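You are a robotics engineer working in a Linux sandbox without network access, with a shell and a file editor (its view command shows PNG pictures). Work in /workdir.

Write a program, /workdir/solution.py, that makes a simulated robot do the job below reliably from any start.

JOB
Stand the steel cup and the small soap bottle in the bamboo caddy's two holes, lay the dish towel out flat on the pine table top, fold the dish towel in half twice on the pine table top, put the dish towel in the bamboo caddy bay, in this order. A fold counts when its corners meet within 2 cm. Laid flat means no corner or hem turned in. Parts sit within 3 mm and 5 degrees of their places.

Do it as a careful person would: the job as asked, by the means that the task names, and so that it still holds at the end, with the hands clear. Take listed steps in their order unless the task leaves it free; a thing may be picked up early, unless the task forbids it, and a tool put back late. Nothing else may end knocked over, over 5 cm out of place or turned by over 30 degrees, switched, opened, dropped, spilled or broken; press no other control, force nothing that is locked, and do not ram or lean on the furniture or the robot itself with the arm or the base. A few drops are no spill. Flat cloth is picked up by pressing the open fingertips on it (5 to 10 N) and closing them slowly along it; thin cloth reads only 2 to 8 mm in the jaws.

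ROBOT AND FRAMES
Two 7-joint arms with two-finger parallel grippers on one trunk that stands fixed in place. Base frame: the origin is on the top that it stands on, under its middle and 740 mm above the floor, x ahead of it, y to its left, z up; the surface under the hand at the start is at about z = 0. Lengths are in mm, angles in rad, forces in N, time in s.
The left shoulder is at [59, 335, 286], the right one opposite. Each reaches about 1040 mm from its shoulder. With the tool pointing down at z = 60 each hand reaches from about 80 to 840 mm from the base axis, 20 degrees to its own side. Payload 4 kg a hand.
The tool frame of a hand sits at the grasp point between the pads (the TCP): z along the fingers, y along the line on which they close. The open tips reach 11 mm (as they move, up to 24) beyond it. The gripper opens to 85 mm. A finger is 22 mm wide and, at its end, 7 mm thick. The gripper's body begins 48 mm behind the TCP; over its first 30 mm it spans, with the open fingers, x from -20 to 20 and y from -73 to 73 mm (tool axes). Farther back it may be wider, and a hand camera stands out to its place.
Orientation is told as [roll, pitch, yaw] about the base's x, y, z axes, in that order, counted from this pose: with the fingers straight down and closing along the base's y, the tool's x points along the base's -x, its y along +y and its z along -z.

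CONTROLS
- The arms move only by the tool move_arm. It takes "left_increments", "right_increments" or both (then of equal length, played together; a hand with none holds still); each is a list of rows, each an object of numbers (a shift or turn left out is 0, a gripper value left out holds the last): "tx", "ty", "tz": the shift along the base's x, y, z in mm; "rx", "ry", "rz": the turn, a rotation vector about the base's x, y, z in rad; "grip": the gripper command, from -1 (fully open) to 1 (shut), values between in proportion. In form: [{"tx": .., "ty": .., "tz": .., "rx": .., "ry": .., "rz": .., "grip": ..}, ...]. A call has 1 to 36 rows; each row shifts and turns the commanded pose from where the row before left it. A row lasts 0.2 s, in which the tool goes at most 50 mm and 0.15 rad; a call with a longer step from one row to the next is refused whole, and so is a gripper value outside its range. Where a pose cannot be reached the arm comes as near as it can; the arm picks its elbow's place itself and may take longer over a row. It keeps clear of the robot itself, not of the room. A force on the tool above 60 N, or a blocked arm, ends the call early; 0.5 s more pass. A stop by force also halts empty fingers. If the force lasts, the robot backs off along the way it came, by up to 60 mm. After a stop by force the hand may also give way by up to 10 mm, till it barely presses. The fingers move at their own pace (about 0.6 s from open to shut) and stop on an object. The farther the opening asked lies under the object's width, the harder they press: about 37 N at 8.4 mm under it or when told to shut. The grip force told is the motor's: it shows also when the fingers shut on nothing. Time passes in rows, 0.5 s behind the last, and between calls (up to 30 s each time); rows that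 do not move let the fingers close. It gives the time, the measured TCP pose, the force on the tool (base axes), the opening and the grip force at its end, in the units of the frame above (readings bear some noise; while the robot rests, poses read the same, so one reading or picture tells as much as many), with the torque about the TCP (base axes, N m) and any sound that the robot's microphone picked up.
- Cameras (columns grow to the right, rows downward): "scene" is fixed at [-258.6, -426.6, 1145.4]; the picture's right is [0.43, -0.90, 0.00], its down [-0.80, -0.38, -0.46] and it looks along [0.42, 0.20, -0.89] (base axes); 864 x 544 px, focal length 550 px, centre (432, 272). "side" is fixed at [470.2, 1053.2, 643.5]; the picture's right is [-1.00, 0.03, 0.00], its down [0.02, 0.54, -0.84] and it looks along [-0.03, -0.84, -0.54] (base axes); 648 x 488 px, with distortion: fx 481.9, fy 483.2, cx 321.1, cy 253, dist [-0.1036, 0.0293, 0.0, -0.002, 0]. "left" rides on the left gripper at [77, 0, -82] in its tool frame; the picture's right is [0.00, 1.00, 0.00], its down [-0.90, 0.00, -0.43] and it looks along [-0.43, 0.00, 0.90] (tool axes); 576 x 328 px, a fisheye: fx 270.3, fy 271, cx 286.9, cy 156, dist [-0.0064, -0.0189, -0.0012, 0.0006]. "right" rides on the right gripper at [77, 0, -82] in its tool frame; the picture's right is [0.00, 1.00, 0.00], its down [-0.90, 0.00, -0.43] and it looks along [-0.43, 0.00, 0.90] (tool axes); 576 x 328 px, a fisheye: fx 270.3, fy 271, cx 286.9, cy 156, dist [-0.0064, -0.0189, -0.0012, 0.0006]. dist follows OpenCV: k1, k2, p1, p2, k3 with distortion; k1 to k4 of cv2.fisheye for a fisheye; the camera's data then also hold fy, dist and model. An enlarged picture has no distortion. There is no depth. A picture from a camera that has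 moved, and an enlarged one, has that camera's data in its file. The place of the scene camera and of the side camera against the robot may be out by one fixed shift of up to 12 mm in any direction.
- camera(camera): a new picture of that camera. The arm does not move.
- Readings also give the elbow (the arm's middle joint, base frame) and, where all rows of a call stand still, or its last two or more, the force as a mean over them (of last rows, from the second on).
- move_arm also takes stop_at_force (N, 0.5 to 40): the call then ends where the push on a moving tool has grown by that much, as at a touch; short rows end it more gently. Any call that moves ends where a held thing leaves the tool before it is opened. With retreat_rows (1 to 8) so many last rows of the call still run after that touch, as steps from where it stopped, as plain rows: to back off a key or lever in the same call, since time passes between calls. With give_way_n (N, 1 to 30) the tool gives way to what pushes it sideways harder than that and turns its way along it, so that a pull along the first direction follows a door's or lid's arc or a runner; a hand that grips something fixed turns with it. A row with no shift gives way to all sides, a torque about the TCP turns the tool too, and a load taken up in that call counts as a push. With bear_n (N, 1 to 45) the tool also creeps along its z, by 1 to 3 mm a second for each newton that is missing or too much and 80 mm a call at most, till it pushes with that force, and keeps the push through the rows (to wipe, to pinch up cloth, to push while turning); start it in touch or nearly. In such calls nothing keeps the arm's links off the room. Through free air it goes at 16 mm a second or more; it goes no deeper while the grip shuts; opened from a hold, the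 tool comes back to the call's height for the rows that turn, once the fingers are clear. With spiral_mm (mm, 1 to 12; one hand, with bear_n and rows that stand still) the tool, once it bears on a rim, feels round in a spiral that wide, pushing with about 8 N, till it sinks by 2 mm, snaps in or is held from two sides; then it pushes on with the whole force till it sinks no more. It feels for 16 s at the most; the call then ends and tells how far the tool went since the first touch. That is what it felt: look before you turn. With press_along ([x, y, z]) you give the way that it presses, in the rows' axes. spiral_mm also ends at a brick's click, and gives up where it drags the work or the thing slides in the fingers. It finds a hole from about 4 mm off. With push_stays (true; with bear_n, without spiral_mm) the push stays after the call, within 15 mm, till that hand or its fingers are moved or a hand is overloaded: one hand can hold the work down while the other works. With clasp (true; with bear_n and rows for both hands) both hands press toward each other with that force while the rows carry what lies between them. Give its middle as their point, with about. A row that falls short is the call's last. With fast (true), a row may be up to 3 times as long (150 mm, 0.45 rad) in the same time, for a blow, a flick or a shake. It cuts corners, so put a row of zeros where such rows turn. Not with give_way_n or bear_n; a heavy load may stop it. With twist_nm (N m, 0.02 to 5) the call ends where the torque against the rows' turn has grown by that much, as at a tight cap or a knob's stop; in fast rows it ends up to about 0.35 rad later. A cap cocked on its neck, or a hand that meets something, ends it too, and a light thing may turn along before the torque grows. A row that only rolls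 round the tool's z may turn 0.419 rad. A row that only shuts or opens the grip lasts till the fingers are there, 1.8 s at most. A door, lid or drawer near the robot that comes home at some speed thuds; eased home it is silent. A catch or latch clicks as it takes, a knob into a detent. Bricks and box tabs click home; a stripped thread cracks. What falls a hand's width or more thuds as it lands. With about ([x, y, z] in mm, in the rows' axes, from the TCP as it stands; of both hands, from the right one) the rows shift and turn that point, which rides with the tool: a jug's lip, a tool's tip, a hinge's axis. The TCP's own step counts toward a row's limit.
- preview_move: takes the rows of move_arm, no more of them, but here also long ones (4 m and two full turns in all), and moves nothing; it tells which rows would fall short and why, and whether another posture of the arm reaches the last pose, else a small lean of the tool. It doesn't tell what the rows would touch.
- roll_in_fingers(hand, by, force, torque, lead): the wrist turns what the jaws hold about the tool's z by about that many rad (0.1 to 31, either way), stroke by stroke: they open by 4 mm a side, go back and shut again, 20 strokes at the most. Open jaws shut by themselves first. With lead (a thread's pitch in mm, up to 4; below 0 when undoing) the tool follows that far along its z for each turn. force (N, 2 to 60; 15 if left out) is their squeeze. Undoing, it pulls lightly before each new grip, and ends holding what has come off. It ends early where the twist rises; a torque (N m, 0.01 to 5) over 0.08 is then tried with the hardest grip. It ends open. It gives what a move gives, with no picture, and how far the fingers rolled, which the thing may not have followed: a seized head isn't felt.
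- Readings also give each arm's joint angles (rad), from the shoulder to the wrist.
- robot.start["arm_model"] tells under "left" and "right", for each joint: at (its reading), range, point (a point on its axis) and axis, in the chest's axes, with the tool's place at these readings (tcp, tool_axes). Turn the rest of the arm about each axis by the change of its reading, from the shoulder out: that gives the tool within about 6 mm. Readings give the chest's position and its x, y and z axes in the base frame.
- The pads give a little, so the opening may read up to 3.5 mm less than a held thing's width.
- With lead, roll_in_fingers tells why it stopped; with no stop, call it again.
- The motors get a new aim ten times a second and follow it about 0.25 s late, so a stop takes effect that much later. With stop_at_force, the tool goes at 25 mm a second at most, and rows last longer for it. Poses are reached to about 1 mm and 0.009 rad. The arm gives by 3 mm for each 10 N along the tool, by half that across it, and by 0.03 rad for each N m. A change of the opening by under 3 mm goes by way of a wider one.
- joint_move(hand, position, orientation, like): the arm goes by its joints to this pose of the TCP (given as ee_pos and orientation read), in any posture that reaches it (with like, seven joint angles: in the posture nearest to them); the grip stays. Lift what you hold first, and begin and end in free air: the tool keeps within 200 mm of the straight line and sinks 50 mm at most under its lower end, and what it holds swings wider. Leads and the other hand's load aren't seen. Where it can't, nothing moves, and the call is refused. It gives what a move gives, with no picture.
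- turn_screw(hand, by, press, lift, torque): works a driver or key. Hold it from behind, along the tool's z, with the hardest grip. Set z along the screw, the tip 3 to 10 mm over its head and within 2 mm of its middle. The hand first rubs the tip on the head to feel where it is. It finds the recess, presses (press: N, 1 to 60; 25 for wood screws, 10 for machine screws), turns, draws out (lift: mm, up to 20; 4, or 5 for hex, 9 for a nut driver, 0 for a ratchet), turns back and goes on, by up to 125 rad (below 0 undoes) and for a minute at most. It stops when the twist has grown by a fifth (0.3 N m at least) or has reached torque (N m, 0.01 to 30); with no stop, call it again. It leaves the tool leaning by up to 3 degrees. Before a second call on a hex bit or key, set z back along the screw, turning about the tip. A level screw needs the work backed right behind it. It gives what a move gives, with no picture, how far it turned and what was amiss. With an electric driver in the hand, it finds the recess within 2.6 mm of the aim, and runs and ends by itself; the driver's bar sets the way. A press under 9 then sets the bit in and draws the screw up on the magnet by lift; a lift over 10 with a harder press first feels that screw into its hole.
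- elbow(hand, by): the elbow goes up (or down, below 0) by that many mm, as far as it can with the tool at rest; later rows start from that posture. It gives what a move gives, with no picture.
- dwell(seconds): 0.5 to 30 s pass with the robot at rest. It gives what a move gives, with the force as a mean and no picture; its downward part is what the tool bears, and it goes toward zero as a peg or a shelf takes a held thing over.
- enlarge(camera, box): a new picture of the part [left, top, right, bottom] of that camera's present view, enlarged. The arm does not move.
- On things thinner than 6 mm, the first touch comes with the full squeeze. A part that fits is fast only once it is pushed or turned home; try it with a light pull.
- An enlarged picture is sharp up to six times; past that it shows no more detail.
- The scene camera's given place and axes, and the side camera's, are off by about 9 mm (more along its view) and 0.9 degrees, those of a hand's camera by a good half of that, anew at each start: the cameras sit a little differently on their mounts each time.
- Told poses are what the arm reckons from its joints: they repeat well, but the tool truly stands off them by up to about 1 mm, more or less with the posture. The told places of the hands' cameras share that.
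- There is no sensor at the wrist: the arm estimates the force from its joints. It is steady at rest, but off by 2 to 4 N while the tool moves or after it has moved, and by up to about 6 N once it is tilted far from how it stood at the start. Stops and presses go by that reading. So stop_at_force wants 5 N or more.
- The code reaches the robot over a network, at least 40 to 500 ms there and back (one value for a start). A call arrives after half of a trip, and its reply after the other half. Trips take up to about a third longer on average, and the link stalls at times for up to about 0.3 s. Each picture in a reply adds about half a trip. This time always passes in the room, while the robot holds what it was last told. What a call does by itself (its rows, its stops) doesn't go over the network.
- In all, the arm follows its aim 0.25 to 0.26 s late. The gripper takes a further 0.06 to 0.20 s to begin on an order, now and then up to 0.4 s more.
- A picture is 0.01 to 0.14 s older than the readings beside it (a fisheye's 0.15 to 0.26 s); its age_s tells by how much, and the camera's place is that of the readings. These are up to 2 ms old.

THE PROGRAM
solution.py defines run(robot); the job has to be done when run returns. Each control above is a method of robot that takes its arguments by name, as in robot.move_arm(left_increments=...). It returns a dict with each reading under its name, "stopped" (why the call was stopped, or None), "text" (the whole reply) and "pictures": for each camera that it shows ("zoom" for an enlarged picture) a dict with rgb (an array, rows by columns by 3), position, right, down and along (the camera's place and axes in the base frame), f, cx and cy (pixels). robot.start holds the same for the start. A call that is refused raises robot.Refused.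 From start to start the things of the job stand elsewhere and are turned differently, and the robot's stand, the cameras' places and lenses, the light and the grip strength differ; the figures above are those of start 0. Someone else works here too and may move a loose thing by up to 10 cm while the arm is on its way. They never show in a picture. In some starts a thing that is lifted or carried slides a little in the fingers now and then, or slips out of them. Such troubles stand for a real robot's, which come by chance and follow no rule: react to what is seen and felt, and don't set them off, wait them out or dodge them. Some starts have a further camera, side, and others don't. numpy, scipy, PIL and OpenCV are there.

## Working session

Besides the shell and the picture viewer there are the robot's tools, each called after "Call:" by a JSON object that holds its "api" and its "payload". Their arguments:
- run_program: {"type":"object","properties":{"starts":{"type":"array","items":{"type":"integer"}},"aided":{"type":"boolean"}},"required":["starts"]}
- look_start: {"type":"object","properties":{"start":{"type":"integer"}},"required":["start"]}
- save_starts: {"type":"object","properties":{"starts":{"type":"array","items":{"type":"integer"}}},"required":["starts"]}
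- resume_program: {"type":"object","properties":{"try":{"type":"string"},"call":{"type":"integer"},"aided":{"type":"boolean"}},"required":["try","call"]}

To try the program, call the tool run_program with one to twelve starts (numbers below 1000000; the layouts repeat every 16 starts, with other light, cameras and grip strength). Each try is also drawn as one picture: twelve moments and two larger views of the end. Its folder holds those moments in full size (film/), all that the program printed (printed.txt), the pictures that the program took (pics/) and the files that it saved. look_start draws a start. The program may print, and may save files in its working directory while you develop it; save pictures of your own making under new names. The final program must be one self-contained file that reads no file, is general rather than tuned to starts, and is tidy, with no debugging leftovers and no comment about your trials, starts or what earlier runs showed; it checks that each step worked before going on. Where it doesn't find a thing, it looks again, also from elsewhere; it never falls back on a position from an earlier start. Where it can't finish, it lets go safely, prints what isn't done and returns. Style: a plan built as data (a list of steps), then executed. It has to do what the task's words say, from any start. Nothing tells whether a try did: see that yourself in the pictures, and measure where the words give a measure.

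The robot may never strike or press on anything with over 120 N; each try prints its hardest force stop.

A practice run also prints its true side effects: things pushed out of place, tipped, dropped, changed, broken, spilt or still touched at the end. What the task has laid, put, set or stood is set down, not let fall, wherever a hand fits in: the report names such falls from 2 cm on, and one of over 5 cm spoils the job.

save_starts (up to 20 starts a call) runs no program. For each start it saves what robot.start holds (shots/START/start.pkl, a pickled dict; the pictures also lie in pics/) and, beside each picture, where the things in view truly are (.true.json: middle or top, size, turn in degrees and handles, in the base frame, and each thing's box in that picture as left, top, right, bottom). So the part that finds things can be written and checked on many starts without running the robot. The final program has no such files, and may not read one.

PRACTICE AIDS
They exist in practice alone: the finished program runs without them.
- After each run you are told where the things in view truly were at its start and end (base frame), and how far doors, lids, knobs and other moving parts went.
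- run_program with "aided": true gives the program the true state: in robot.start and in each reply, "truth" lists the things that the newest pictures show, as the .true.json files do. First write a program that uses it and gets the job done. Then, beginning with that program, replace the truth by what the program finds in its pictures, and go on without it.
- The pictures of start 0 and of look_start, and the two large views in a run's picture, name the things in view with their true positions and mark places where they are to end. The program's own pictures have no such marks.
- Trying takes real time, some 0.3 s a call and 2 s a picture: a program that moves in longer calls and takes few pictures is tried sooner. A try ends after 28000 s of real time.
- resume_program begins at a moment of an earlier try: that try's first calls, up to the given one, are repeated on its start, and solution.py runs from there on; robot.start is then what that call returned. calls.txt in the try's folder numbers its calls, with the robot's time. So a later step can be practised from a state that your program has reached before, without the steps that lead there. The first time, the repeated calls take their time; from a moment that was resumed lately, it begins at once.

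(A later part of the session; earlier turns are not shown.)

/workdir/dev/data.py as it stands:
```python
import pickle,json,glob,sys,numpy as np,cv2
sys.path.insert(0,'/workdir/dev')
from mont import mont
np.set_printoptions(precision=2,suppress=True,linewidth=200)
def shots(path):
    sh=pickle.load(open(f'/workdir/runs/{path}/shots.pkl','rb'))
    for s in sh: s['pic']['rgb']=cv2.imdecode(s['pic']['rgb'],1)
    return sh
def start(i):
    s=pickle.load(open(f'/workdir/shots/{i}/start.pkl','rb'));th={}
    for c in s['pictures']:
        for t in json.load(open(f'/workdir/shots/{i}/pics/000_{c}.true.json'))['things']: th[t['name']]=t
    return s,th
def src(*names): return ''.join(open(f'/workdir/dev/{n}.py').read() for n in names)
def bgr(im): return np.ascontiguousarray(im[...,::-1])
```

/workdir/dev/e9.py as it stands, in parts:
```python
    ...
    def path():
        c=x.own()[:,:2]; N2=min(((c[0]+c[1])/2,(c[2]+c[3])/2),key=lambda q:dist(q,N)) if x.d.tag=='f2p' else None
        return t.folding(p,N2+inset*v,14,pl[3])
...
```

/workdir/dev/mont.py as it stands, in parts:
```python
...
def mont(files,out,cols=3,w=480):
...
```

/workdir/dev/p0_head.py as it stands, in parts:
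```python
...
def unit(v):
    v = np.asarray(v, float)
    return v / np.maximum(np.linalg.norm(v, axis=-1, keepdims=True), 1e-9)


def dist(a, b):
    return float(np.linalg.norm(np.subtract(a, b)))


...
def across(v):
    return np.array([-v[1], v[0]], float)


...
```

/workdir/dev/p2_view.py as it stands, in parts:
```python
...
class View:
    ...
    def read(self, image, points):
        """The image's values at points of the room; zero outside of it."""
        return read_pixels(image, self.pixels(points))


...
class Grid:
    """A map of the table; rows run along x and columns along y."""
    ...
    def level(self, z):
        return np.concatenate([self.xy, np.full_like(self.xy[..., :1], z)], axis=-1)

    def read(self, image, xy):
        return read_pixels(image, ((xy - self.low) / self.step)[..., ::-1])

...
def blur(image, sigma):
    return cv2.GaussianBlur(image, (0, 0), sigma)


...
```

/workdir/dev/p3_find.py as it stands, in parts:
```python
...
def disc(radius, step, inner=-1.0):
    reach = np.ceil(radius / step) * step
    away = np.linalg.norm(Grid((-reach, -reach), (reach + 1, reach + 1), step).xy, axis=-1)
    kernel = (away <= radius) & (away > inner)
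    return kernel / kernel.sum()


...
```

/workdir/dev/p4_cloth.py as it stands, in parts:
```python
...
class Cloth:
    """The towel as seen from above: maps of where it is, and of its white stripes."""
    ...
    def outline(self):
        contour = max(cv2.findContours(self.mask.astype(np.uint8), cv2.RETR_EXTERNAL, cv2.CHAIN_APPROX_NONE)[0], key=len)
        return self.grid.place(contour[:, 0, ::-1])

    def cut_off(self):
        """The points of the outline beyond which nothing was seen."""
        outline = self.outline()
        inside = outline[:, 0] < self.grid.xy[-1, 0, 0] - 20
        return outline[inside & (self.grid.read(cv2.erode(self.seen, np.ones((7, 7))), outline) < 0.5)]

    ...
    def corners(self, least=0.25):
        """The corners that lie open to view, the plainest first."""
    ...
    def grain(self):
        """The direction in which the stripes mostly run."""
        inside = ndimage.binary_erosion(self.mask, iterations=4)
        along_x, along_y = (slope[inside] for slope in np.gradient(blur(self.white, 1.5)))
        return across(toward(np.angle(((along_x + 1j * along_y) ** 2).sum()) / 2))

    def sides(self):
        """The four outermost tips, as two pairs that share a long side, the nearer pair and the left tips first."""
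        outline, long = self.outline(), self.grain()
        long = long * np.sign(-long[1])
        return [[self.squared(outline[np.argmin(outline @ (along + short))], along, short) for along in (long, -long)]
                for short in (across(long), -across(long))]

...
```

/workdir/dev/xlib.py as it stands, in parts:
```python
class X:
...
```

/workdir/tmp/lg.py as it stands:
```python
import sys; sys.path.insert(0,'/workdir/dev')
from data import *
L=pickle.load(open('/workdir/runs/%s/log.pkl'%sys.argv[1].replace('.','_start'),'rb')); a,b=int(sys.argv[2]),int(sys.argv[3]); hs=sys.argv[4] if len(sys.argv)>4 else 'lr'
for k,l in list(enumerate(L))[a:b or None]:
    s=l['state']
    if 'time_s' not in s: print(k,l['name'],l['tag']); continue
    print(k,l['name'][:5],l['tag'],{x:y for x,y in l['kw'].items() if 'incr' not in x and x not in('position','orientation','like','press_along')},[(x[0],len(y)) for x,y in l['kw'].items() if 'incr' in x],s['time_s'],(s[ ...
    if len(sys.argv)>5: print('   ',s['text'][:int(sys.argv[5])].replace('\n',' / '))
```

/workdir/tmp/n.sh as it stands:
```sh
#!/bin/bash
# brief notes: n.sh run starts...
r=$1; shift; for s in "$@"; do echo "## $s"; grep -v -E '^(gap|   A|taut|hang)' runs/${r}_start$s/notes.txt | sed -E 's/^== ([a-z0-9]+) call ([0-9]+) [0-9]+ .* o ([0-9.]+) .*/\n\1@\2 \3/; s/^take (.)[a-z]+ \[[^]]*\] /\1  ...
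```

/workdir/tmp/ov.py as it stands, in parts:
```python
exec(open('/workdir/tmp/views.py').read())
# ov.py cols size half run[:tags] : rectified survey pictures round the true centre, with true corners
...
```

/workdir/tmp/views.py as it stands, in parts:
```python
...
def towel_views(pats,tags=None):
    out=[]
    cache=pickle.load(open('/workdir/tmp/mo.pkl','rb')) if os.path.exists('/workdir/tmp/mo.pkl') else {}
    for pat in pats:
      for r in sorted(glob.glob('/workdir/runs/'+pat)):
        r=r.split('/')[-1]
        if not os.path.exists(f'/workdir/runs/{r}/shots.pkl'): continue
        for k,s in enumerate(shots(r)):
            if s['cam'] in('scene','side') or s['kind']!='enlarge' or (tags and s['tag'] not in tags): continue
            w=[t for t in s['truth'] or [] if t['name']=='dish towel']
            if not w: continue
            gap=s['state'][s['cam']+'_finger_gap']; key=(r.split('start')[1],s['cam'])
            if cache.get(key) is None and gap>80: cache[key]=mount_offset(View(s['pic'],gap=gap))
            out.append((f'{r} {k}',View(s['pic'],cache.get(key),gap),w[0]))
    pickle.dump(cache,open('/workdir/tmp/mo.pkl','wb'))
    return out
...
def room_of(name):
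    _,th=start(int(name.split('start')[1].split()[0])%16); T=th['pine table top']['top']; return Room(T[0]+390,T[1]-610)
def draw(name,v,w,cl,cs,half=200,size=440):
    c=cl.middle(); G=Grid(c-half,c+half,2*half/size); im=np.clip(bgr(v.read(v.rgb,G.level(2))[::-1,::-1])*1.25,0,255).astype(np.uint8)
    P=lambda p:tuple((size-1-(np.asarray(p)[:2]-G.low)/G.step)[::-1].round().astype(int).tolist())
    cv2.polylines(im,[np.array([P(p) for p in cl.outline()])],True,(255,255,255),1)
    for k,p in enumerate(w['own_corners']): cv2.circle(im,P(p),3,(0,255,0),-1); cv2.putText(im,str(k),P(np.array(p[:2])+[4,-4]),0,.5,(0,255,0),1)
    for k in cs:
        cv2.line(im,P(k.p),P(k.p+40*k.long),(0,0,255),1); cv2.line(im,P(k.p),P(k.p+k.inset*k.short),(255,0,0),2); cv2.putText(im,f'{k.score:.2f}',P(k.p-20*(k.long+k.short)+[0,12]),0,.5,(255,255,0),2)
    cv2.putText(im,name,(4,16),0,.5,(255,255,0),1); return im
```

View /workdir/tmp/a.png

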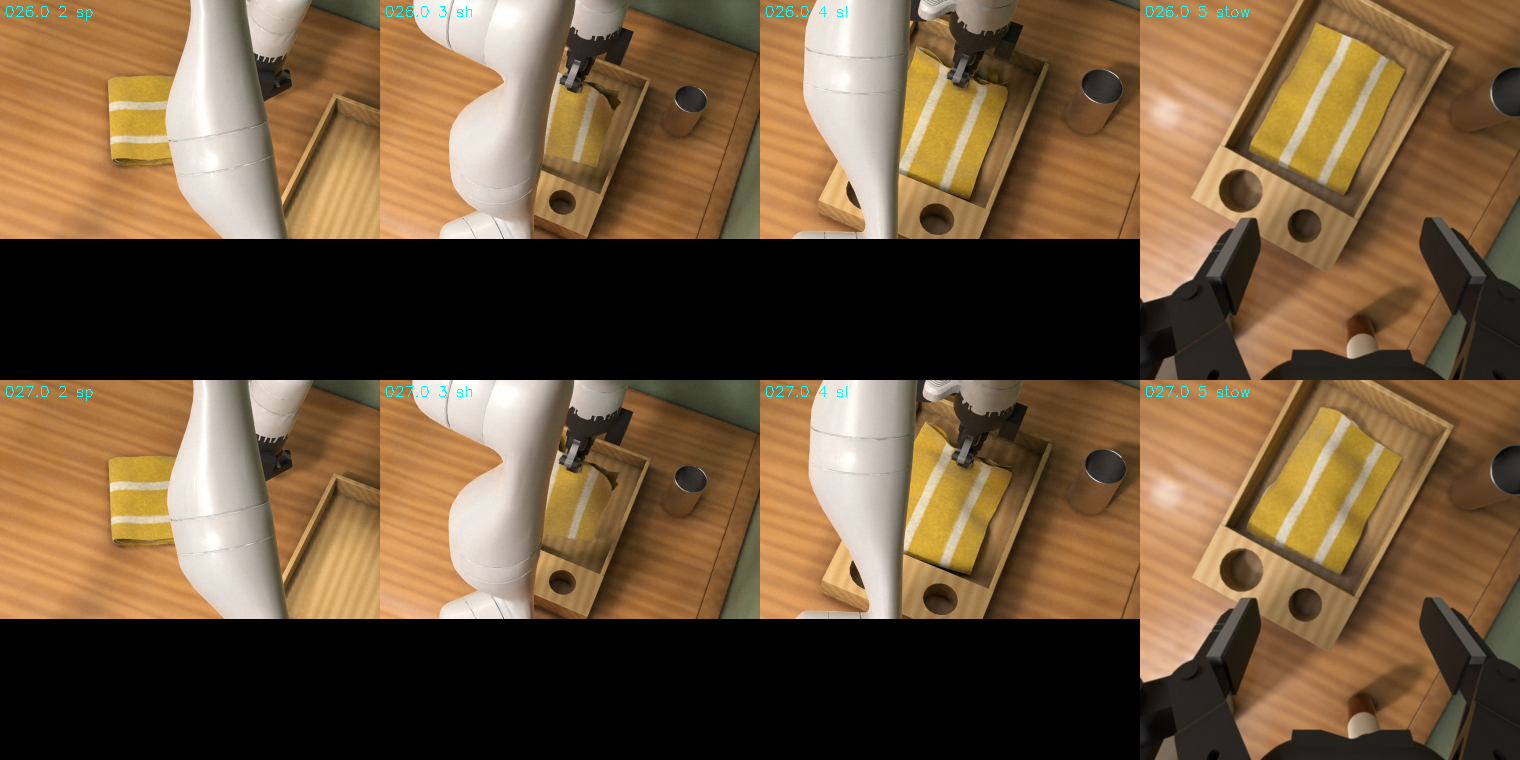

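```bash
cd /workdir; tmp/n.sh 024 96 97 98 100 101 103 105 107 108 109 110 111 | cut -c1-170; python3 tmp/lg.py 026.0 8 13 r
```

```text
## 96
{'rounds': 8, 'pull': 380, 'pullz': 90, 'sweep': 3.5, 'brush': 1.5, 'inset2': 72, 'stow': 56, 'stowz': 18}
s1@4 0.24; pull right [479. -11.]; r 1.4 0.25 [-1. 0.]; TROUBLE the towel is not in the fingers
s2@19 0.24; pull right [480. -9.]; r 1.7 0.25 [-1. 1.]; TROUBLE the towel is not in the fingers
s3@31 0.24; pull right [480. -9.]; r 2.0 0.25 [-3. 3.]
s4@44 0.57; lay near 0.9; l -1.0 0 [-1. -1.]; r -0.8 0 None; TROUBLE the towel has moved
s5@62 0.58; lay near 0.9; l -1.1 0 [-1. -3.]; r -1.0 0 [-12. 0.]
s6@87 0.99; brush [ 338. -194.]; TROUBLE the arms would meet; END the arms would meet; 
## 97
{'rounds': 8, 'pull': 330, 'pullz': 90, 'sweep': 3.5, 'brush': 1.5, 'inset2': 55, 'stow': 56, 'stowz': 18}
s1@5 0.24; pull right [494. -44.]; r -0.2 0.3 [ 3. -4.]
s2@23 0.31; pull right [ 483. -155.]; r -0.1 0 [ 0. -13.]
s3@37 0.42; pull left [480. 379.]; l 1.0 0 [ 0. -5.]
s4@51 0.55; lay far 0.9; l -1.9 0 [ 3. -6.]; r 0.9 0 None; TROUBLE the towel has moved
s5@66 0.54; lay far 0.9; l -0.7 0 [0. 0.]; r 1.1 0 [ 3. -2.]
s6@91 0.49; lay far 0.9; l 1.3 0 [-1. -1.]; r -1.7 0 [ 0. -2.]
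s7@120 0.59; lay far 0.9; l 1.0 0 [2. 0.]; r 1.1 0 None; TROUBLE the towel has moved
s8@136 0.56; lay far 0.9; l 1.1 0 [-1. -3.]; r 1.1 0 [14. -1.]; END the towel does not lie flat; 
## 98
{'rounds': 8, 'pull': 380, 'pullz': 160, 'sweep': 3.5, 'brush': 1.5, 'inset2': 55, 'stow': 46, 'stowz': 6}
s1@5 0.2; pull right [486. -54.]; r 0.2 0.55 [0. 0.]
s2@17 0.34; pull right [ 478. -271.]; r -0.0 0 [-4. 1.]
s3@31 0.43; pull left [478. 315.]; l -0.0 0 [-3. -2.]
s4@46 0.36; pull right [ 479. -257.]; r -0.0 0 [-3. 0.]
s5@59 0.45; pull left [478. 300.]; l 1.1 0 [-3. -5.]
s6@72 0.46; lay far 0.9; l -2.5 0 [0. 0.]; r 1.0 0 None; TROUBLE the towel has moved
s7@87 0.46; pull right [ 485. -282.]; r 1.0 0 [-3. 0.]
s8@101 0.43; pull left [481. 317.]; l 0.0 0 [-6. 2.]; END the towel does not lie flat; 
## 100
{'rounds': 8, 'pull': 380, 'pullz': 160, 'sweep': 2.0, 'brush': 1.5, 'inset2': 55, 'stow': 46, 'stowz': 6}
s1@7 0.24; pull right [444. 111.]; r 1.7 0.5 [0. 3.]
s2@20 0.63; lay near 0.9; l -0.9 -0.5 [0. 4.]; r 2.3 -0.25 [-4. 0.]
s3@49 0.98; brush [352. 322.]; brush [615. 320.]
s4@68 0.99; lay far 0.6; l -1.2 0.3 [3. 4.]; r -1.3 0.3 [0. 1.]
s5@96 0.99; l 1.6 0 [0. 3.]; r -1.6 0 [-2. 9.]
fold1@122 0.51; r 0.2 0 [0. 4.]
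fold2@136 0.27; r 0.2 0 [-14. -3.]
stow@152 0.22; 
## 101
{'rounds': 8, 'pull': 380, 'pullz': 90, 'sweep': 2.0, 'brush': 1.5, 'inset2': 55, 'stow': 56, 'stowz': 6}
s1@5 0.22; pull right [485. -91.]; r -1.6 0 [0. 0.]
s2@22 0.63; lay near 0.9; l -1.3 0 [2. 1.]; r -1.0 0 [-6. 1.]
s3@47 0.99; l 1.6 0 [-2. -1.]; r -1.6 0 [14. 14.]
fold1@71 0.52; r 0.1 0.25 [0. 0.]
fold2@87 0.27; r 0.2 0 [-3. -3.]
stow@103 0.27; 
## 103
{'rounds': 8, 'pull': 380, 'pullz': 90, 'sweep': 3.5, 'brush': 1.5, 'inset2': 72, 'stow': 46, 'stowz': 6}
s1@6 0.22; pull right [404. -41.]; r -1.8 0 [ 3. -1.]
s2@24 0.56; lay near 0.9; l -1.0 -0.5 [0. 0.]; r 2.5 -0.3 [-6. -5.]; TROUBLE the arms have no room to go on
s3@57 0.55; lay near 0.9; l -0.9 -0.5 [3. 2.]; r 2.3 -0.3 [-9. -5.]
s4@91 0.98; brush [ 306. -193.]; brush [568. 212.]
s5@125 0.94; lay far 0.0; l -2.0 0 [5. 0.]; r 1.4 -0.5 None; TROUBLE the towel has moved
s6@153 0.94; lay far 0.3; l -2.0 -0.25 [6. 0.]; r 1.4 -0.25 [ 0. -14.]; TROUBLE the right arm would touch something near [ 371. -233. 41.]
s7@179 0.94; lay far 0.3; l -2.1 -0.25 [3. 0.]; r 1.5 -0.25 [ 6. -13.]; TROUBLE the right arm would touch something near [ 379. -233. 41.]
s8@204 0.95; lay far 0.3; l -2.1 -0.25 [3. 0.]; r 1.4 -0.25 [ 4. -6.]; TROUBLE the right arm would touch something near [ 380. -230. 41.]; END the towel does not lie flat
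## 105
{'rounds': 8, 'pull': 330, 'pullz': 160, 'sweep': 3.5, 'brush': 1.5, 'inset2': 55, 'stow': 46, 'stowz': 6}
s1@6 0.22; pull right [444. -76.]; r 0.3 0 [-9. 0.]
s2@21 0.4; pull right [ 480. -211.]; r 0.3 0 [-7. 0.]
s3@38 0.47; lay far 0.9; l -1.5 -0.25 [-6. 6.]; r 1.9 0.55 None; TROUBLE the towel has moved
s4@56 0.47; lay far 0.9; l -1.5 -0.25 [-4. -2.]; r 1.7 0.25 [-6. 13.]
s5@90 0.61; lay far 0.9; l 1.3 0 [-1. 0.]; r 1.0 -0.5 [14. 11.]
s6@119 0.96; brush [ 286. -192.]
s7@132 0.99; l 1.5 0 [-1. -3.]; r 1.5 0 [1. 0.]
fold1@154 0.51; r 3.0 -0.25 [ 1. -1.]
fold2@170 0.31; r -0.3 0 [-3. 3.]
stow@186 0.24; 
## 107
{'rounds': 8, 'pull': 380, 'pullz': 160, 'sweep': 3.5, 'brush': 1.5, 'inset2': 72, 'stow': 46, 'stowz': 6}
s1@5 0.29; pull right [ 464. -143.]; r -1.6 0 [ 3. -2.]
s2@20 0.6; lay near 0.9; l -1.0 0 [2. 1.]; r 2.5 -0.25 [-12. -12.]
s3@55 0.98; brush [618. 210.]
s4@66 1.0; lay far 0.9; l -1.2 0.55 [0. 0.]; r 1.1 0.3 [3. 0.]
s5@104 0.99; brush [270. 209.]
s6@118 1.0; l -1.3 0 [ 0. -1.]; r -1.3 0 [ 0. 14.]; END the left hand fell short of [162. 199. 35.]; 
## 108
{'rounds': 8, 'pull': 380, 'pullz': 90, 'sweep': 3.5, 'brush': 1.5, 'inset2': 55, 'stow': 56, 'stowz': 18}
s1@6 0.21; pull right [503. 64.]; r 0.7 0.5 [ 2. -1.]
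s2@22 0.35; pull right [ 476. -105.]; r 1.8 -0.3 [ 3. -2.]
s3@35 0.38; pull left [480. 496.]; l 1.1 0 [-1. 1.]
s4@49 0.42; pull right [480. -74.]; r -0.0 0 [2. 0.]
s5@63 0.44; pull left [479. 516.]; l -1.0 0 [0. 0.]; TROUBLE stopped in row 8 (left hand): the held thing left the tool; the commanded pose is now the measured one
s6@74 0.44; TROUBLE no side of the towel is in reach
s7@77 0.44; TROUBLE no side of the towel is in reach
s8@80 0.44; TROUBLE no side of the towel is in reach; END the towel does not lie flat; 
## 109
{'rounds': 8, 'pull': 380, 'pullz': 90, 'sweep': 3.5, 'brush': 1.5, 'inset2': 72, 'stow': 56, 'stowz': 6}
s1@6 0.25; pull right [ 477. -204.]; r 0.1 0 [-6. 3.]
s2@22 0.78; lay far 0.9; l -0.9 -0.5 [-9. 11.]; r -0.7 0.3 [4. 3.]
s3@58 0.99; brush [283. 202.]
s4@74 0.99; l 1.7 0 [ 4. -2.]; r -1.5 0 None; END the towel has moved; 
## 110
{'rounds': 8, 'pull': 330, 'pullz': 160, 'sweep': 3.5, 'brush': 1.5, 'inset2': 55, 'stow': 46, 'stowz': 18}
s1@5 0.2; pull right [456. 105.]; r 1.5 0.5 [ 2. -3.]
s2@21 0.59; lay far 0.6; l -1.2 0 [-3. 3.]; r -0.1 0.55 [1. 0.]
s3@46 0.6; lay far 0.9; l -1.2 0 [3. 0.]; r -1.1 0 [-6. 8.]
s4@71 0.58; lay far 0.9; l -2.1 0 [1. 0.]; r 1.7 0 [ 1. -3.]; TROUBLE the arms have no room to go on
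s5@92 0.57; lay far 0.9; l -2.0 0 [0. 1.]; r 1.7 0 [ 1. -2.]
s6@115 0.83; lay far 0.6; l -1.5 0 [-6. -2.]; r -1.6 0 [3. 7.]; TROUBLE the towel is not in the fingers
s7@136 0.79; lay far 0.9; l -1.2 -0.3 [-10. -2.]; r -1.5 0 [-2. -3.]
s8@158 0.97; brush [575. 283.]; END the towel does not lie flat; 
## 111
{'rounds': 8, 'pull': 330, 'pullz': 160, 'sweep': 2.0, 'brush': 1.5, 'inset2': 72, 'stow': 46, 'stowz': 18}
s1@6 0.21; pull right [460. 61.]; r 1.7 0.25 [0. 2.]
s2@27 0.44; pull right [471. -91.]; r -0.2 0 [-6. 6.]
s3@42 0.63; lay near 0.9; l -1.1 0 [-1. 3.]; r -0.4 0 [-14. 5.]
s4@69 0.97; brush [ 344. -212.]; TROUBLE the arms would meet; END the arms would meet; 
8 move_ w {'stop_at_force': 6} [('r', 6)] 194.3 stopped in row 6 (right hand): the force on the tool changed by as muc |r [514, -141, 24] F[0, 0, 2] g52.5,0.1
9 move_ w {'bear_n': 7} [('r', 11)] 197.6  |r [505, -122, 29] F[2, -2, 9] g8.4,14.6
10 move_ w {} [('r', 3)] 199.6  |r [502, -121, 38] F[0, 1, 3] g3.2,36.9
11 enlarge sp
12 move_ sp {} [('r', 34)] 208.0  |r [371, -344, 254] F[0, 1, 1] g3.2,36.8
```

```bash
cd /workdir; python3 tmp/ov.py 6 300 270 024.97:s1,s2,s4,s6,s7,s8 024.98:s1,s2,s3,s5,s6,s8 024.108:s1,s2,s4 024.111:s1,s2,s3 024.110:s2,s3,s4,s5,s6,s7 024.105:s1,s2,s3,s5,s6,s7
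```

```text
30
```

View /workdir/tmp/a.png

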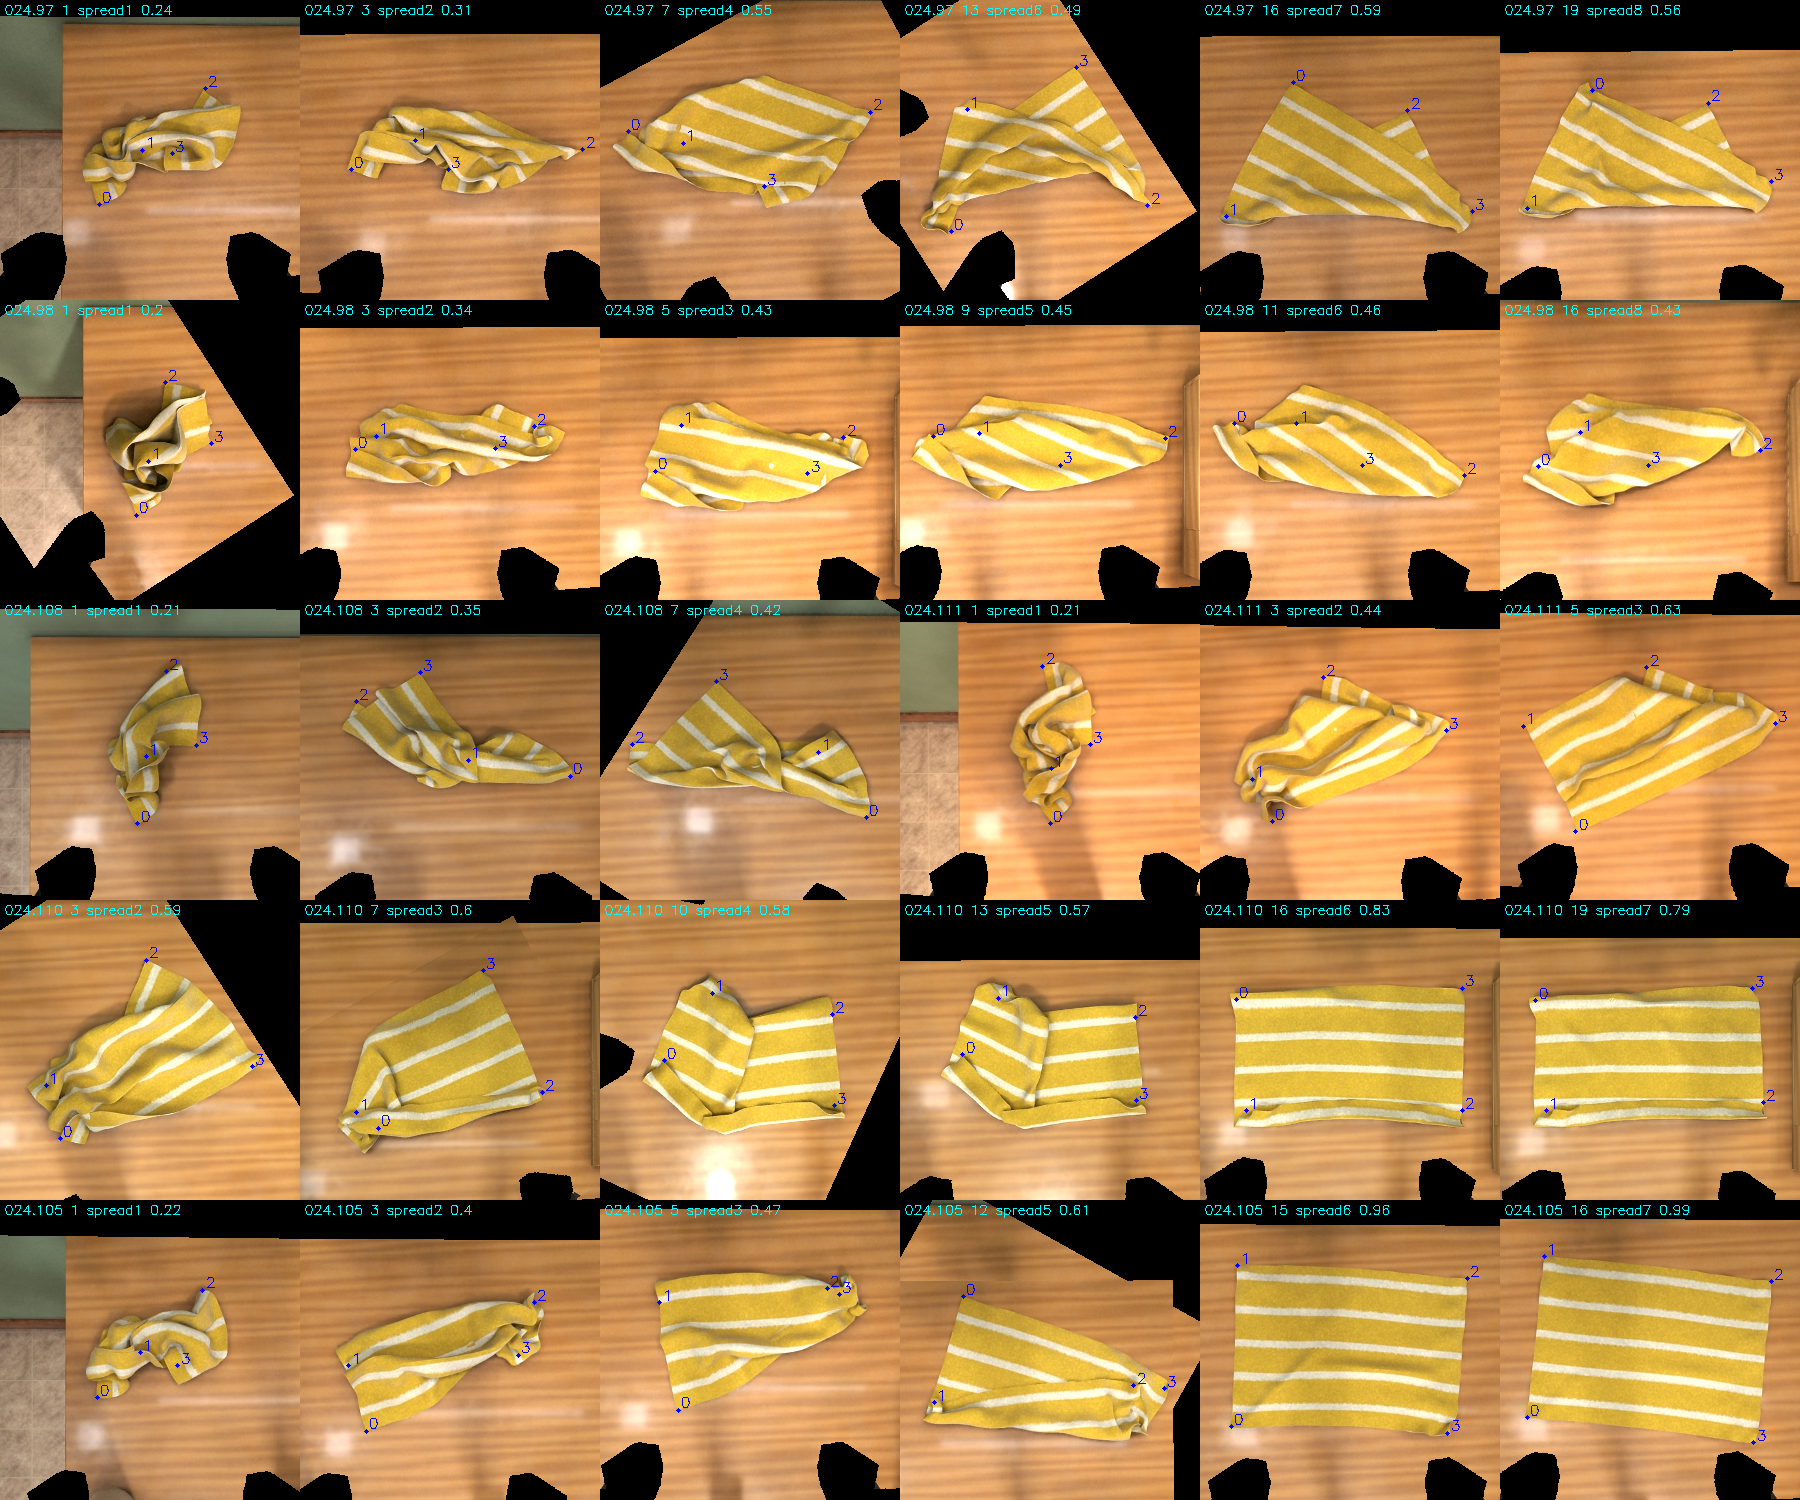

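```bash
cd /workdir; for s in 96 100 101 103 105 107 109 110 111; do echo "#$s"; grep -E '^   A(0\.[89]|1\.)' runs/024_start$s/notes.txt | cut -c1-190; done
```

```text
#96
   A0.995 L [411. 410.] W [291. 274.]  c0 b-1 s0.79 i34 d(-6,-1,z1)|*c3 b11 s0.52 i21 d(6,5,z1)| c1 b5 s0.77 i21 d(-2,5,z1)| c2 b3 s0.79 i21 d(2,2,z2) 
#100
   A0.992 L [413. 413.] W [264. 293.] *c0 b-6 s0.48 i21 d(4,-7,z1)| c3 b5 s0.82 i34 d(3,1,z1)|*c1 b14 s0.83 i21 d(14,17,z1)| c2 b2 s0.85 i21 d(2,3,z3) 
   A1.007 L [408. 415.] W [294. 293.]  c0 b2 s0.83 i34 d(-2,3,z1)| c3 b3 s0.78 i34 d(2,2,z1)|*c1 b15 s0.81 i21 d(14,12,z1)| c2 b0 s0.81 i21 d(1,-0,z2) 
   A1.014 L [408. 412.] W [295. 298.]  c1 b5 s0.84 i21 d(1,10,z19)| c2 b1 s0.85 i21 d(3,1,z14)| c0 b2 s0.86 i34 d(-3,3,z5)| c3 b1 s0.82 i34 d(0,9,z11) 
#101
   A1.014 L [417. 410.] W [290. 280.]  c0 b2 s0.72 i34 d(1,-3,z1)| c3 b4 s0.60 i21 d(4,-1,z1)| c1 b6 s0.76 i21 d(2,7,z1)| c2 b-3 s0.70 i21 d(-2,-6,z2) 
#103
   A0.987 L [413. 406.] W [284. 254.]  c0 b0 s0.69 i21 d(3,-1,z1)|*c3 b-8 s0.29 i21 d(7,-10,z1)|*c1 b17 s0.87 i21 d(17,16,z1)| c2 b-4 s0.87 i21 d(-3,-10,z6) 
   A0.949 L [401. 364.] W [287. 277.]  c0 b0 s0.73 i34 d(1,0,z1)|*c3 b2 s0.54 i34 d(-4,3,z1)|*c1 b17 s0.84 i21 d(16,17,z1)|*c2 b-3 s0.62 i21 d(6,-2,z1) 
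   A0.947 L [409. 358.] W [265. 283.]  c0 b-0 s0.80 i34 d(2,-1,z1)| c3 b2 s0.59 i21 d(-2,2,z1)|*c1 b-2 s0.08 i21 d(9,3,z1)|*c2 b-7 s0.57 i34 d(-2,4,z1) 
   A0.952 L [411. 356.] W [259. 288.]  c0 b-1 s0.73 i34 d(1,-1,z1)| c3 b2 s0.60 i34 d(-0,4,z1)|*c1 b-2 s0.07 i21 d(-2,8,z1)|*c2 b-7 s0.68 i34 d(-2,4,z1) 
   A0.962 L [416. 364.] W [253. 295.]  c0 b-0 s0.72 i34 d(3,-1,z1)| c3 b3 s0.87 i34 d(2,4,z1)|*c1 b-8 s0.03 i21 d(-7,6,z1)|*c2 b-6 s0.60 i21 d(3,3,z1) 
#105
   A0.977 L [400. 415.] W [295. 285.]  c0 b-1 s0.83 i34 d(-2,3,z7)|*c3 b10 s0.76 i34 d(13,8,z17)| c1 b3 s0.84 i21 d(-0,2,z1)| c2 b2 s0.86 i21 d(1,-3,z2) 
   A1.013 L [414. 413.] W [292. 290.]  c0 b-1 s0.88 i34 d(-1,1,z8)| c3 b5 s0.88 i34 d(4,3,z6)| c1 b3 s0.83 i21 d(-0,1,z1)| c2 b1 s0.84 i21 d(2,-3,z3) 
#107
   A0.993 L [410. 417.] W [285. 282.]  c0 b1 s0.57 i21 d(0,-1,z1)| c3 b2 s0.61 i34 d(1,-3,z1)|*c1 b17 s0.82 i21 d(21,18,z1)| c2 b-1 s0.87 i21 d(0,-5,z6) 
   A1.016 L [413. 419.] W [295. 287.]  c0 b-1 s0.83 i34 d(-0,-1,z1)| c3 b4 s0.83 i34 d(0,-2,z1)|*c1 b18 s0.83 i21 d(24,18,z1)| c2 b-0 s0.81 i21 d(-2,-1,z6) 
   A1.015 L [407. 413.] W [292. 298.] *c1 b9 s0.79 i21 d(11,14,z18)| c2 b-1 s0.83 i21 d(-1,2,z6)| c0 b-2 s0.80 i34 d(-2,-1,z6)| c3 b0 s0.80 i34 d(-1,5,z15) 
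   A1.023 L [411. 412.] W [293. 297.]  c1 b6 s0.82 i21 d(8,10,z19)| c2 b0 s0.81 i21 d(-4,1,z6)| c0 b-2 s0.84 i34 d(-1,-0,z6)| c3 b-2 s0.81 i34 d(-3,6,z15) 
#109
   A1.007 L [407. 410.] W [289. 291.] *c1 b8 s0.86 i21 d(9,14,z20)| c2 b2 s0.84 i21 d(5,6,z18)| c0 b-3 s0.85 i34 d(-5,-8,z2)| c3 b-0 s0.85 i34 d(3,-2,z11) 
   A1.007 L [406. 411.] W [291. 292.]  c1 b5 s0.86 i21 d(5,6,z13)| c2 b1 s0.86 i21 d(0,6,z18)| c0 b-2 s0.85 i34 d(0,-7,z2)| c3 b-1 s0.86 i34 d(-1,-1,z11) 
#110
   A0.828 L [404. 415.] W [241. 252.] *c1 b-0 s0.31 i34 d(22,30,z2)|*c2 b2 s0.53 i34 d(1,31,z5)| c0 b-3 s0.78 i21 d(6,12,z1)|*c3 b8 s0.84 i34 d(2,0,z1) 
   A0.988 L [407. 405.] W [267. 297.]  c0 b3 s0.83 i34 d(5,1,z5)| c3 b1 s0.87 i34 d(1,0,z7)|*c1 b11 s0.04 i21 d(31,24,z1)| c2 b1 s0.73 i21 d(-2,7,z12) 
#111
   A0.988 L [421. 415.] W [288. 256.]  c0 b3 s0.83 i34 d(-2,4,z1)|*c3 b1 s0.13 i21 d(22,-14,z2)| c1 b6 s0.79 i21 d(0,2,z1)| c2 b-2 s0.79 i21 d(3,-1,z5) 
```

```bash
cd /workdir; cat > tmp/ds.py <<'EOF'
exec(open('/workdir/tmp/views.py').read())
# builds a dataset of survey cloths: (name, views, truth)
import re
out=[]
pats=sys.argv[2:]
for pat in pats:
  for r in sorted(glob.glob('/workdir/runs/'+pat)):
    r=r.split('/')[-1]
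    if not os.path.exists(f'/workdir/runs/{r}/shots.pkl'): continue
    vs=[(n,v,w) for n,v,w in towel_views([r]) if v.position[2]>300 and v.gap>80]; groups=[]
    for n,v,w in vs:
        c=np.array(w['own_corners'])
        if groups and np.abs(np.array(groups[-1][2]['own_corners'])-c).max()<2.5: groups[-1][1].append(v)
        else: groups.append([n,[v],w])
    for n,views,w in groups:
        cl=Cloth(views[:3],room_of(n))
        if cl.area<3000 or len(cl.cut_off())>=8 or w['top_z']>110: continue
        ii,jj=np.nonzero(cl.mask); s=np.s_[max(ii.min()-40,0):ii.max()+40,max(jj.min()-40,0):jj.max()+40]
        cl.grid.low=cl.grid.xy[s][0,0].copy(); cl.grid.xy=cl.grid.xy[s].copy()
        for k in('seen','mask','cover','white'): setattr(cl,k,getattr(cl,k)[s].copy())
        G=cl.grid; rgb=views[0].read(views[0].rgb,G.level(2)).astype(np.uint8)
        out.append((n,dict(low=G.low,shape=G.xy.shape[:2],seen=cl.seen.astype(np.uint8),mask=cl.mask,cover=(cl.cover*255).astype(np.uint8),white=(cl.white*255).astype(np.uint8),area=cl.area,rgb=rgb),w))
pickle.dump(out,open(sys.argv[1],'wb')); print(len(out))
EOF
cat > tmp/dl.py <<'EOF'
exec(open('/workdir/tmp/views.py').read())
def load(*files):
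    for f in files:
      for n,d,w in pickle.load(open('/workdir/tmp/'+f,'rb')):
        cl=Cloth.__new__(Cloth); cl.grid=Grid(d['low'],d['low']+(np.array(d['shape'])-.5)*1.5,1.5); cl.seen=d['seen'].astype(np.float32); cl.mask=d['mask']
        cl.cover=d['cover'].astype(np.float32)/255; cl.white=d['white'].astype(np.float32)/255; cl.area=d['area']; cl.rgb=d['rgb']; yield n.replace('_start','.'),cl,w
def pic(n,cl,w,marks=(),size=300,half=270,lines=()):
    o=cl.outline(); mid=(o.min(0)+o.max(0))/2; G=Grid(mid-half,mid+half,2*half/size); im=np.clip(bgr(cl.grid.read(cl.rgb.astype(np.float32),G.xy)[::-1,::-1])*1.2,0,255).astype(np.uint8)[:size,:size].copy()
    P=lambda p:tuple((size-1-(np.asarray(p)[:2]-G.low)/G.step)[::-1].round().astype(int).tolist())
    for i,p in enumerate(np.array(w['own_corners'])): cv2.circle(im,P(p),2,(255,0,0),-1); cv2.putText(im,str(i),P(p[:2]+[4,-4]),0,.5,(255,0,0),1)
    for k in marks: cv2.line(im,P(k.p),P(k.p+40*k.long),(0,0,255),1); cv2.line(im,P(k.p),P(k.p+25*k.short),(0,255,0),1); cv2.putText(im,f'{k.score:.1f}',P(k.p-15*(k.long+k.short)+[0,12]),0,.4,(255,255,255),1)
    for a,b in lines: cv2.line(im,P(a),P(b),(255,0,255),1)
    cv2.putText(im,n,(4,14),0,.45,(255,255,0),1); return im
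EOF
cd tmp; time python3 ds.py d1.pkl '00[4-9]_*' '010_*' '011_*' '014_*' '024_*' 2>&1 | tail -3
```

```text
208
real	1m14.273s
user	1m5.727s
sys	0m4.973s
```

```bash
cd /workdir/tmp; cat > ps.py <<'EOF'
exec(open('/workdir/tmp/dl.py').read())
def tips(cl):
    o=cl.outline(); crowd=cl.grid.read(cv2.filter2D(cl.cover,-1,disc(24,cl.grid.step)),o)
    idx=np.nonzero((crowd<0.40)&(crowd<=ndimage.minimum_filter1d(crowd,25,mode='wrap')))[0]; out=[]
    for i in idx[np.argsort(crowd[idx])]:
        if all(dist(o[i],o[j])>25 for j in out): out.append(i)
    return o,out,crowd
def feats(cl):
    o,idx,crowd=tips(cl); cs=cl.corners(0.15)
    inside=ndimage.binary_erosion(cl.mask,iterations=3); gx,gy=np.gradient(blur(cl.white,1.5)); z=((gx+1j*gy)**2*inside); 
    zr,zi,za=(blur(a.astype(np.float32),18) for a in(z.real,z.imag,np.abs(z))); grain=-(cl.grid.read(zr,o)+1j*cl.grid.read(zi,o))/(cl.grid.read(za,o)+1e-5)
    n=len(o); tan=unit(np.roll(o,-7,0)-np.roll(o,7,0)); along=(grain*np.conj((tan[:,0]+1j*tan[:,1])**2)).real
    R=[]
    for i,j in combinations(sorted(idx),2):
        d=dist(o[i],o[j])
        if d<200: continue
        u=unit(o[j]-o[i]); arcs=[np.arange(i,j+1),np.arange(j,i+n+1)%n]; arc=min(arcs,key=lambda a:np.abs((o[a]-o[i])@across(u)).mean())
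        dev=np.abs((o[arc]-o[i])@across(u)).mean(); g=[(grain[k]*np.conj((u[0]+1j*u[1])**2)).real for k in(i,j)]
        pl=[]
        for k,s in((i,1),(j,-1)):
            c=[c for c in cs if dist(c.p,o[k])<18]; pl.append((c[0].score,c[0].long@u*s) if c else (0,0))
        good=sum(s*np.clip((a-.75)/.2,0,1) for s,a in pl); bad=sum(s*np.clip((.85-a)/.2,0,1) for s,a in pl)
        R.append(((o[i],o[j]),[1,max(400-d,0)/100,max(d-420,0)/100,dev/50,sum(g)/2,min(g),along[arc].mean(),good,bad,crowd[i]+crowd[j],max(crowd[i],crowd[j])]))
    return R
def label(p,w,tol=55):
    c=np.array(w['own_corners'])[:,:2]
    return min(max(dist(p[0],c[a]),dist(p[1],c[b])) for a,b in((0,3),(3,0),(1,2),(2,1)))<tol
D=[]
for n,cl,w in load('d1.pkl'):
    sh=cl.area/411/291; o=cl.outline(); ext=cv2.minEnclosingCircle(o.astype(np.float32))[1]*2; c=np.array(w['own_corners'])
    if ext<300 or sh>.9 or (dist(c[0],c[1])<70 and dist(c[2],c[3])<70): continue
    R=feats(cl); s=cl.sides(); best=max(s,key=lambda side:sum(c.score-c.blunt/40 for c in side))
    D.append((n,sh,[r[0] for r in R],np.array([r[1] for r in R]),np.array([label(r[0],w) for r in R]),label([k.p for k in best],w),any(label([k.p for k in q],w) for q in s)))
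pickle.dump(D,open('ps.pkl','wb'))
print(len(D),'possible',sum(d[4].any() for d in D),'sides best',sum(d[5] for d in D),'sides any',sum(d[6] for d in D))
EOF
python3 ps.py; cat > ps2.py <<'EOF'
import pickle,numpy as np
from scipy.optimize import minimize
np.set_printoptions(precision=2,suppress=True,linewidth=200)
D=[d for d in pickle.load(open('ps.pkl','rb')) if len(d[3])]
names='1 short long dev g gmin along good bad crowd crowdmax'.split()
for use in (range(11),[0,1,2,3,4,7,9],[0,1,2,6,7,9],[0,1,2,4,7,8,9],[0,1,2,4,7,9],[0,1,2,4,9],[0,1,2,4,6,9]):
    use=list(use); X=np.concatenate([d[3][:,use] for d in D]); y=np.concatenate([d[4] for d in D])
    f=lambda w:np.logaddexp(0,-(2*y-1)*(X@w)).sum()+.03*w[1:]@w[1:]
    w=minimize(f,np.zeros(len(use))).x
    print({names[k]:round(v,1) for k,v in zip(use,w)},round(f(w)),'top1',sum(d[4][np.argmax(d[3][:,use]@w)] for d in D),'of',sum(d[4].any() for d in D))
EOF
python3 ps2.py
```

```text
103 possible 82 sides best 59 sides any 67
{'1': np.float64(2.5), 'short': np.float64(0.0), 'long': np.float64(-10.6), 'dev': np.float64(-0.8), 'g': np.float64(3.9), 'gmin': np.float64(-1.2), 'along': np.float64(1.2), 'good': np.float64(0.6), 'bad': np.float64(-0.1), 'crowd': np.float64(-6.4), 'crowdmax': np.float64(-3.5)} 245 top1 65 of 82
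{'1': np.float64(3.0), 'short': np.float64(-0.1), 'long': np.float64(-10.5), 'dev': np.float64(-1.2), 'g': np.float64(3.0), 'good': np.float64(0.7), 'crowd': np.float64(-7.6)} 250 top1 65 of 82
{'1': np.float64(1.0), 'short': np.float64(0.1), 'long': np.float64(-11.3), 'along': np.float64(3.1), 'good': np.float64(1.0), 'crowd': np.float64(-5.8)} 259 top1 62 of 82
{'1': np.float64(2.3), 'short': np.float64(0.1), 'long': np.float64(-11.6), 'g': np.float64(3.5), 'good': np.float64(0.6), 'bad': np.float64(0.0), 'crowd': np.float64(-8.3)} 258 top1 62 of 82
{'1': np.float64(2.3), 'short': np.float64(0.1), 'long': np.float64(-11.6), 'g': np.float64(3.5), 'good': np.float64(0.6), 'crowd': np.float64(-8.3)} 258 top1 62 of 82
{'1': np.float64(3.1), 'short': np.float64(0.1), 'long': np.float64(-11.7), 'g': np.float64(4.0), 'crowd': np.float64(-9.5)} 261 top1 60 of 82
{'1': np.float64(2.5), 'short': np.float64(0.2), 'long': np.float64(-11.2), 'g': np.float64(2.7), 'along': np.float64(2.0), 'crowd': np.float64(-9.0)} 252 top1 58 of 82
```

```bash
cd /workdir/tmp; cat > ps3.py <<'EOF'
exec(open('/workdir/tmp/dl.py').read())
D={d[0]:d for d in pickle.load(open('ps.pkl','rb'))}; ims=[]; W=np.array([3,-.1,-10.5,-1.2,3,0,0,.7,0,-7.6,0])
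for n,cl,w in load('d1.pkl'):
    if n not in D or D[n][5] or not D[n][4].any(): continue
    d=D[n]; s=cl.sides(); best=max(s,key=lambda side:sum(c.score-c.blunt/40 for c in side))
    ims.append(pic(n+f' {d[1]:.2f}',cl,w,best,lines=[d[2][np.argmax(d[3]@W)]]))
mont(ims[:30],'a.png',6,300); print(len(ims))
EOF
python3 ps3.py
```

```text
24
```

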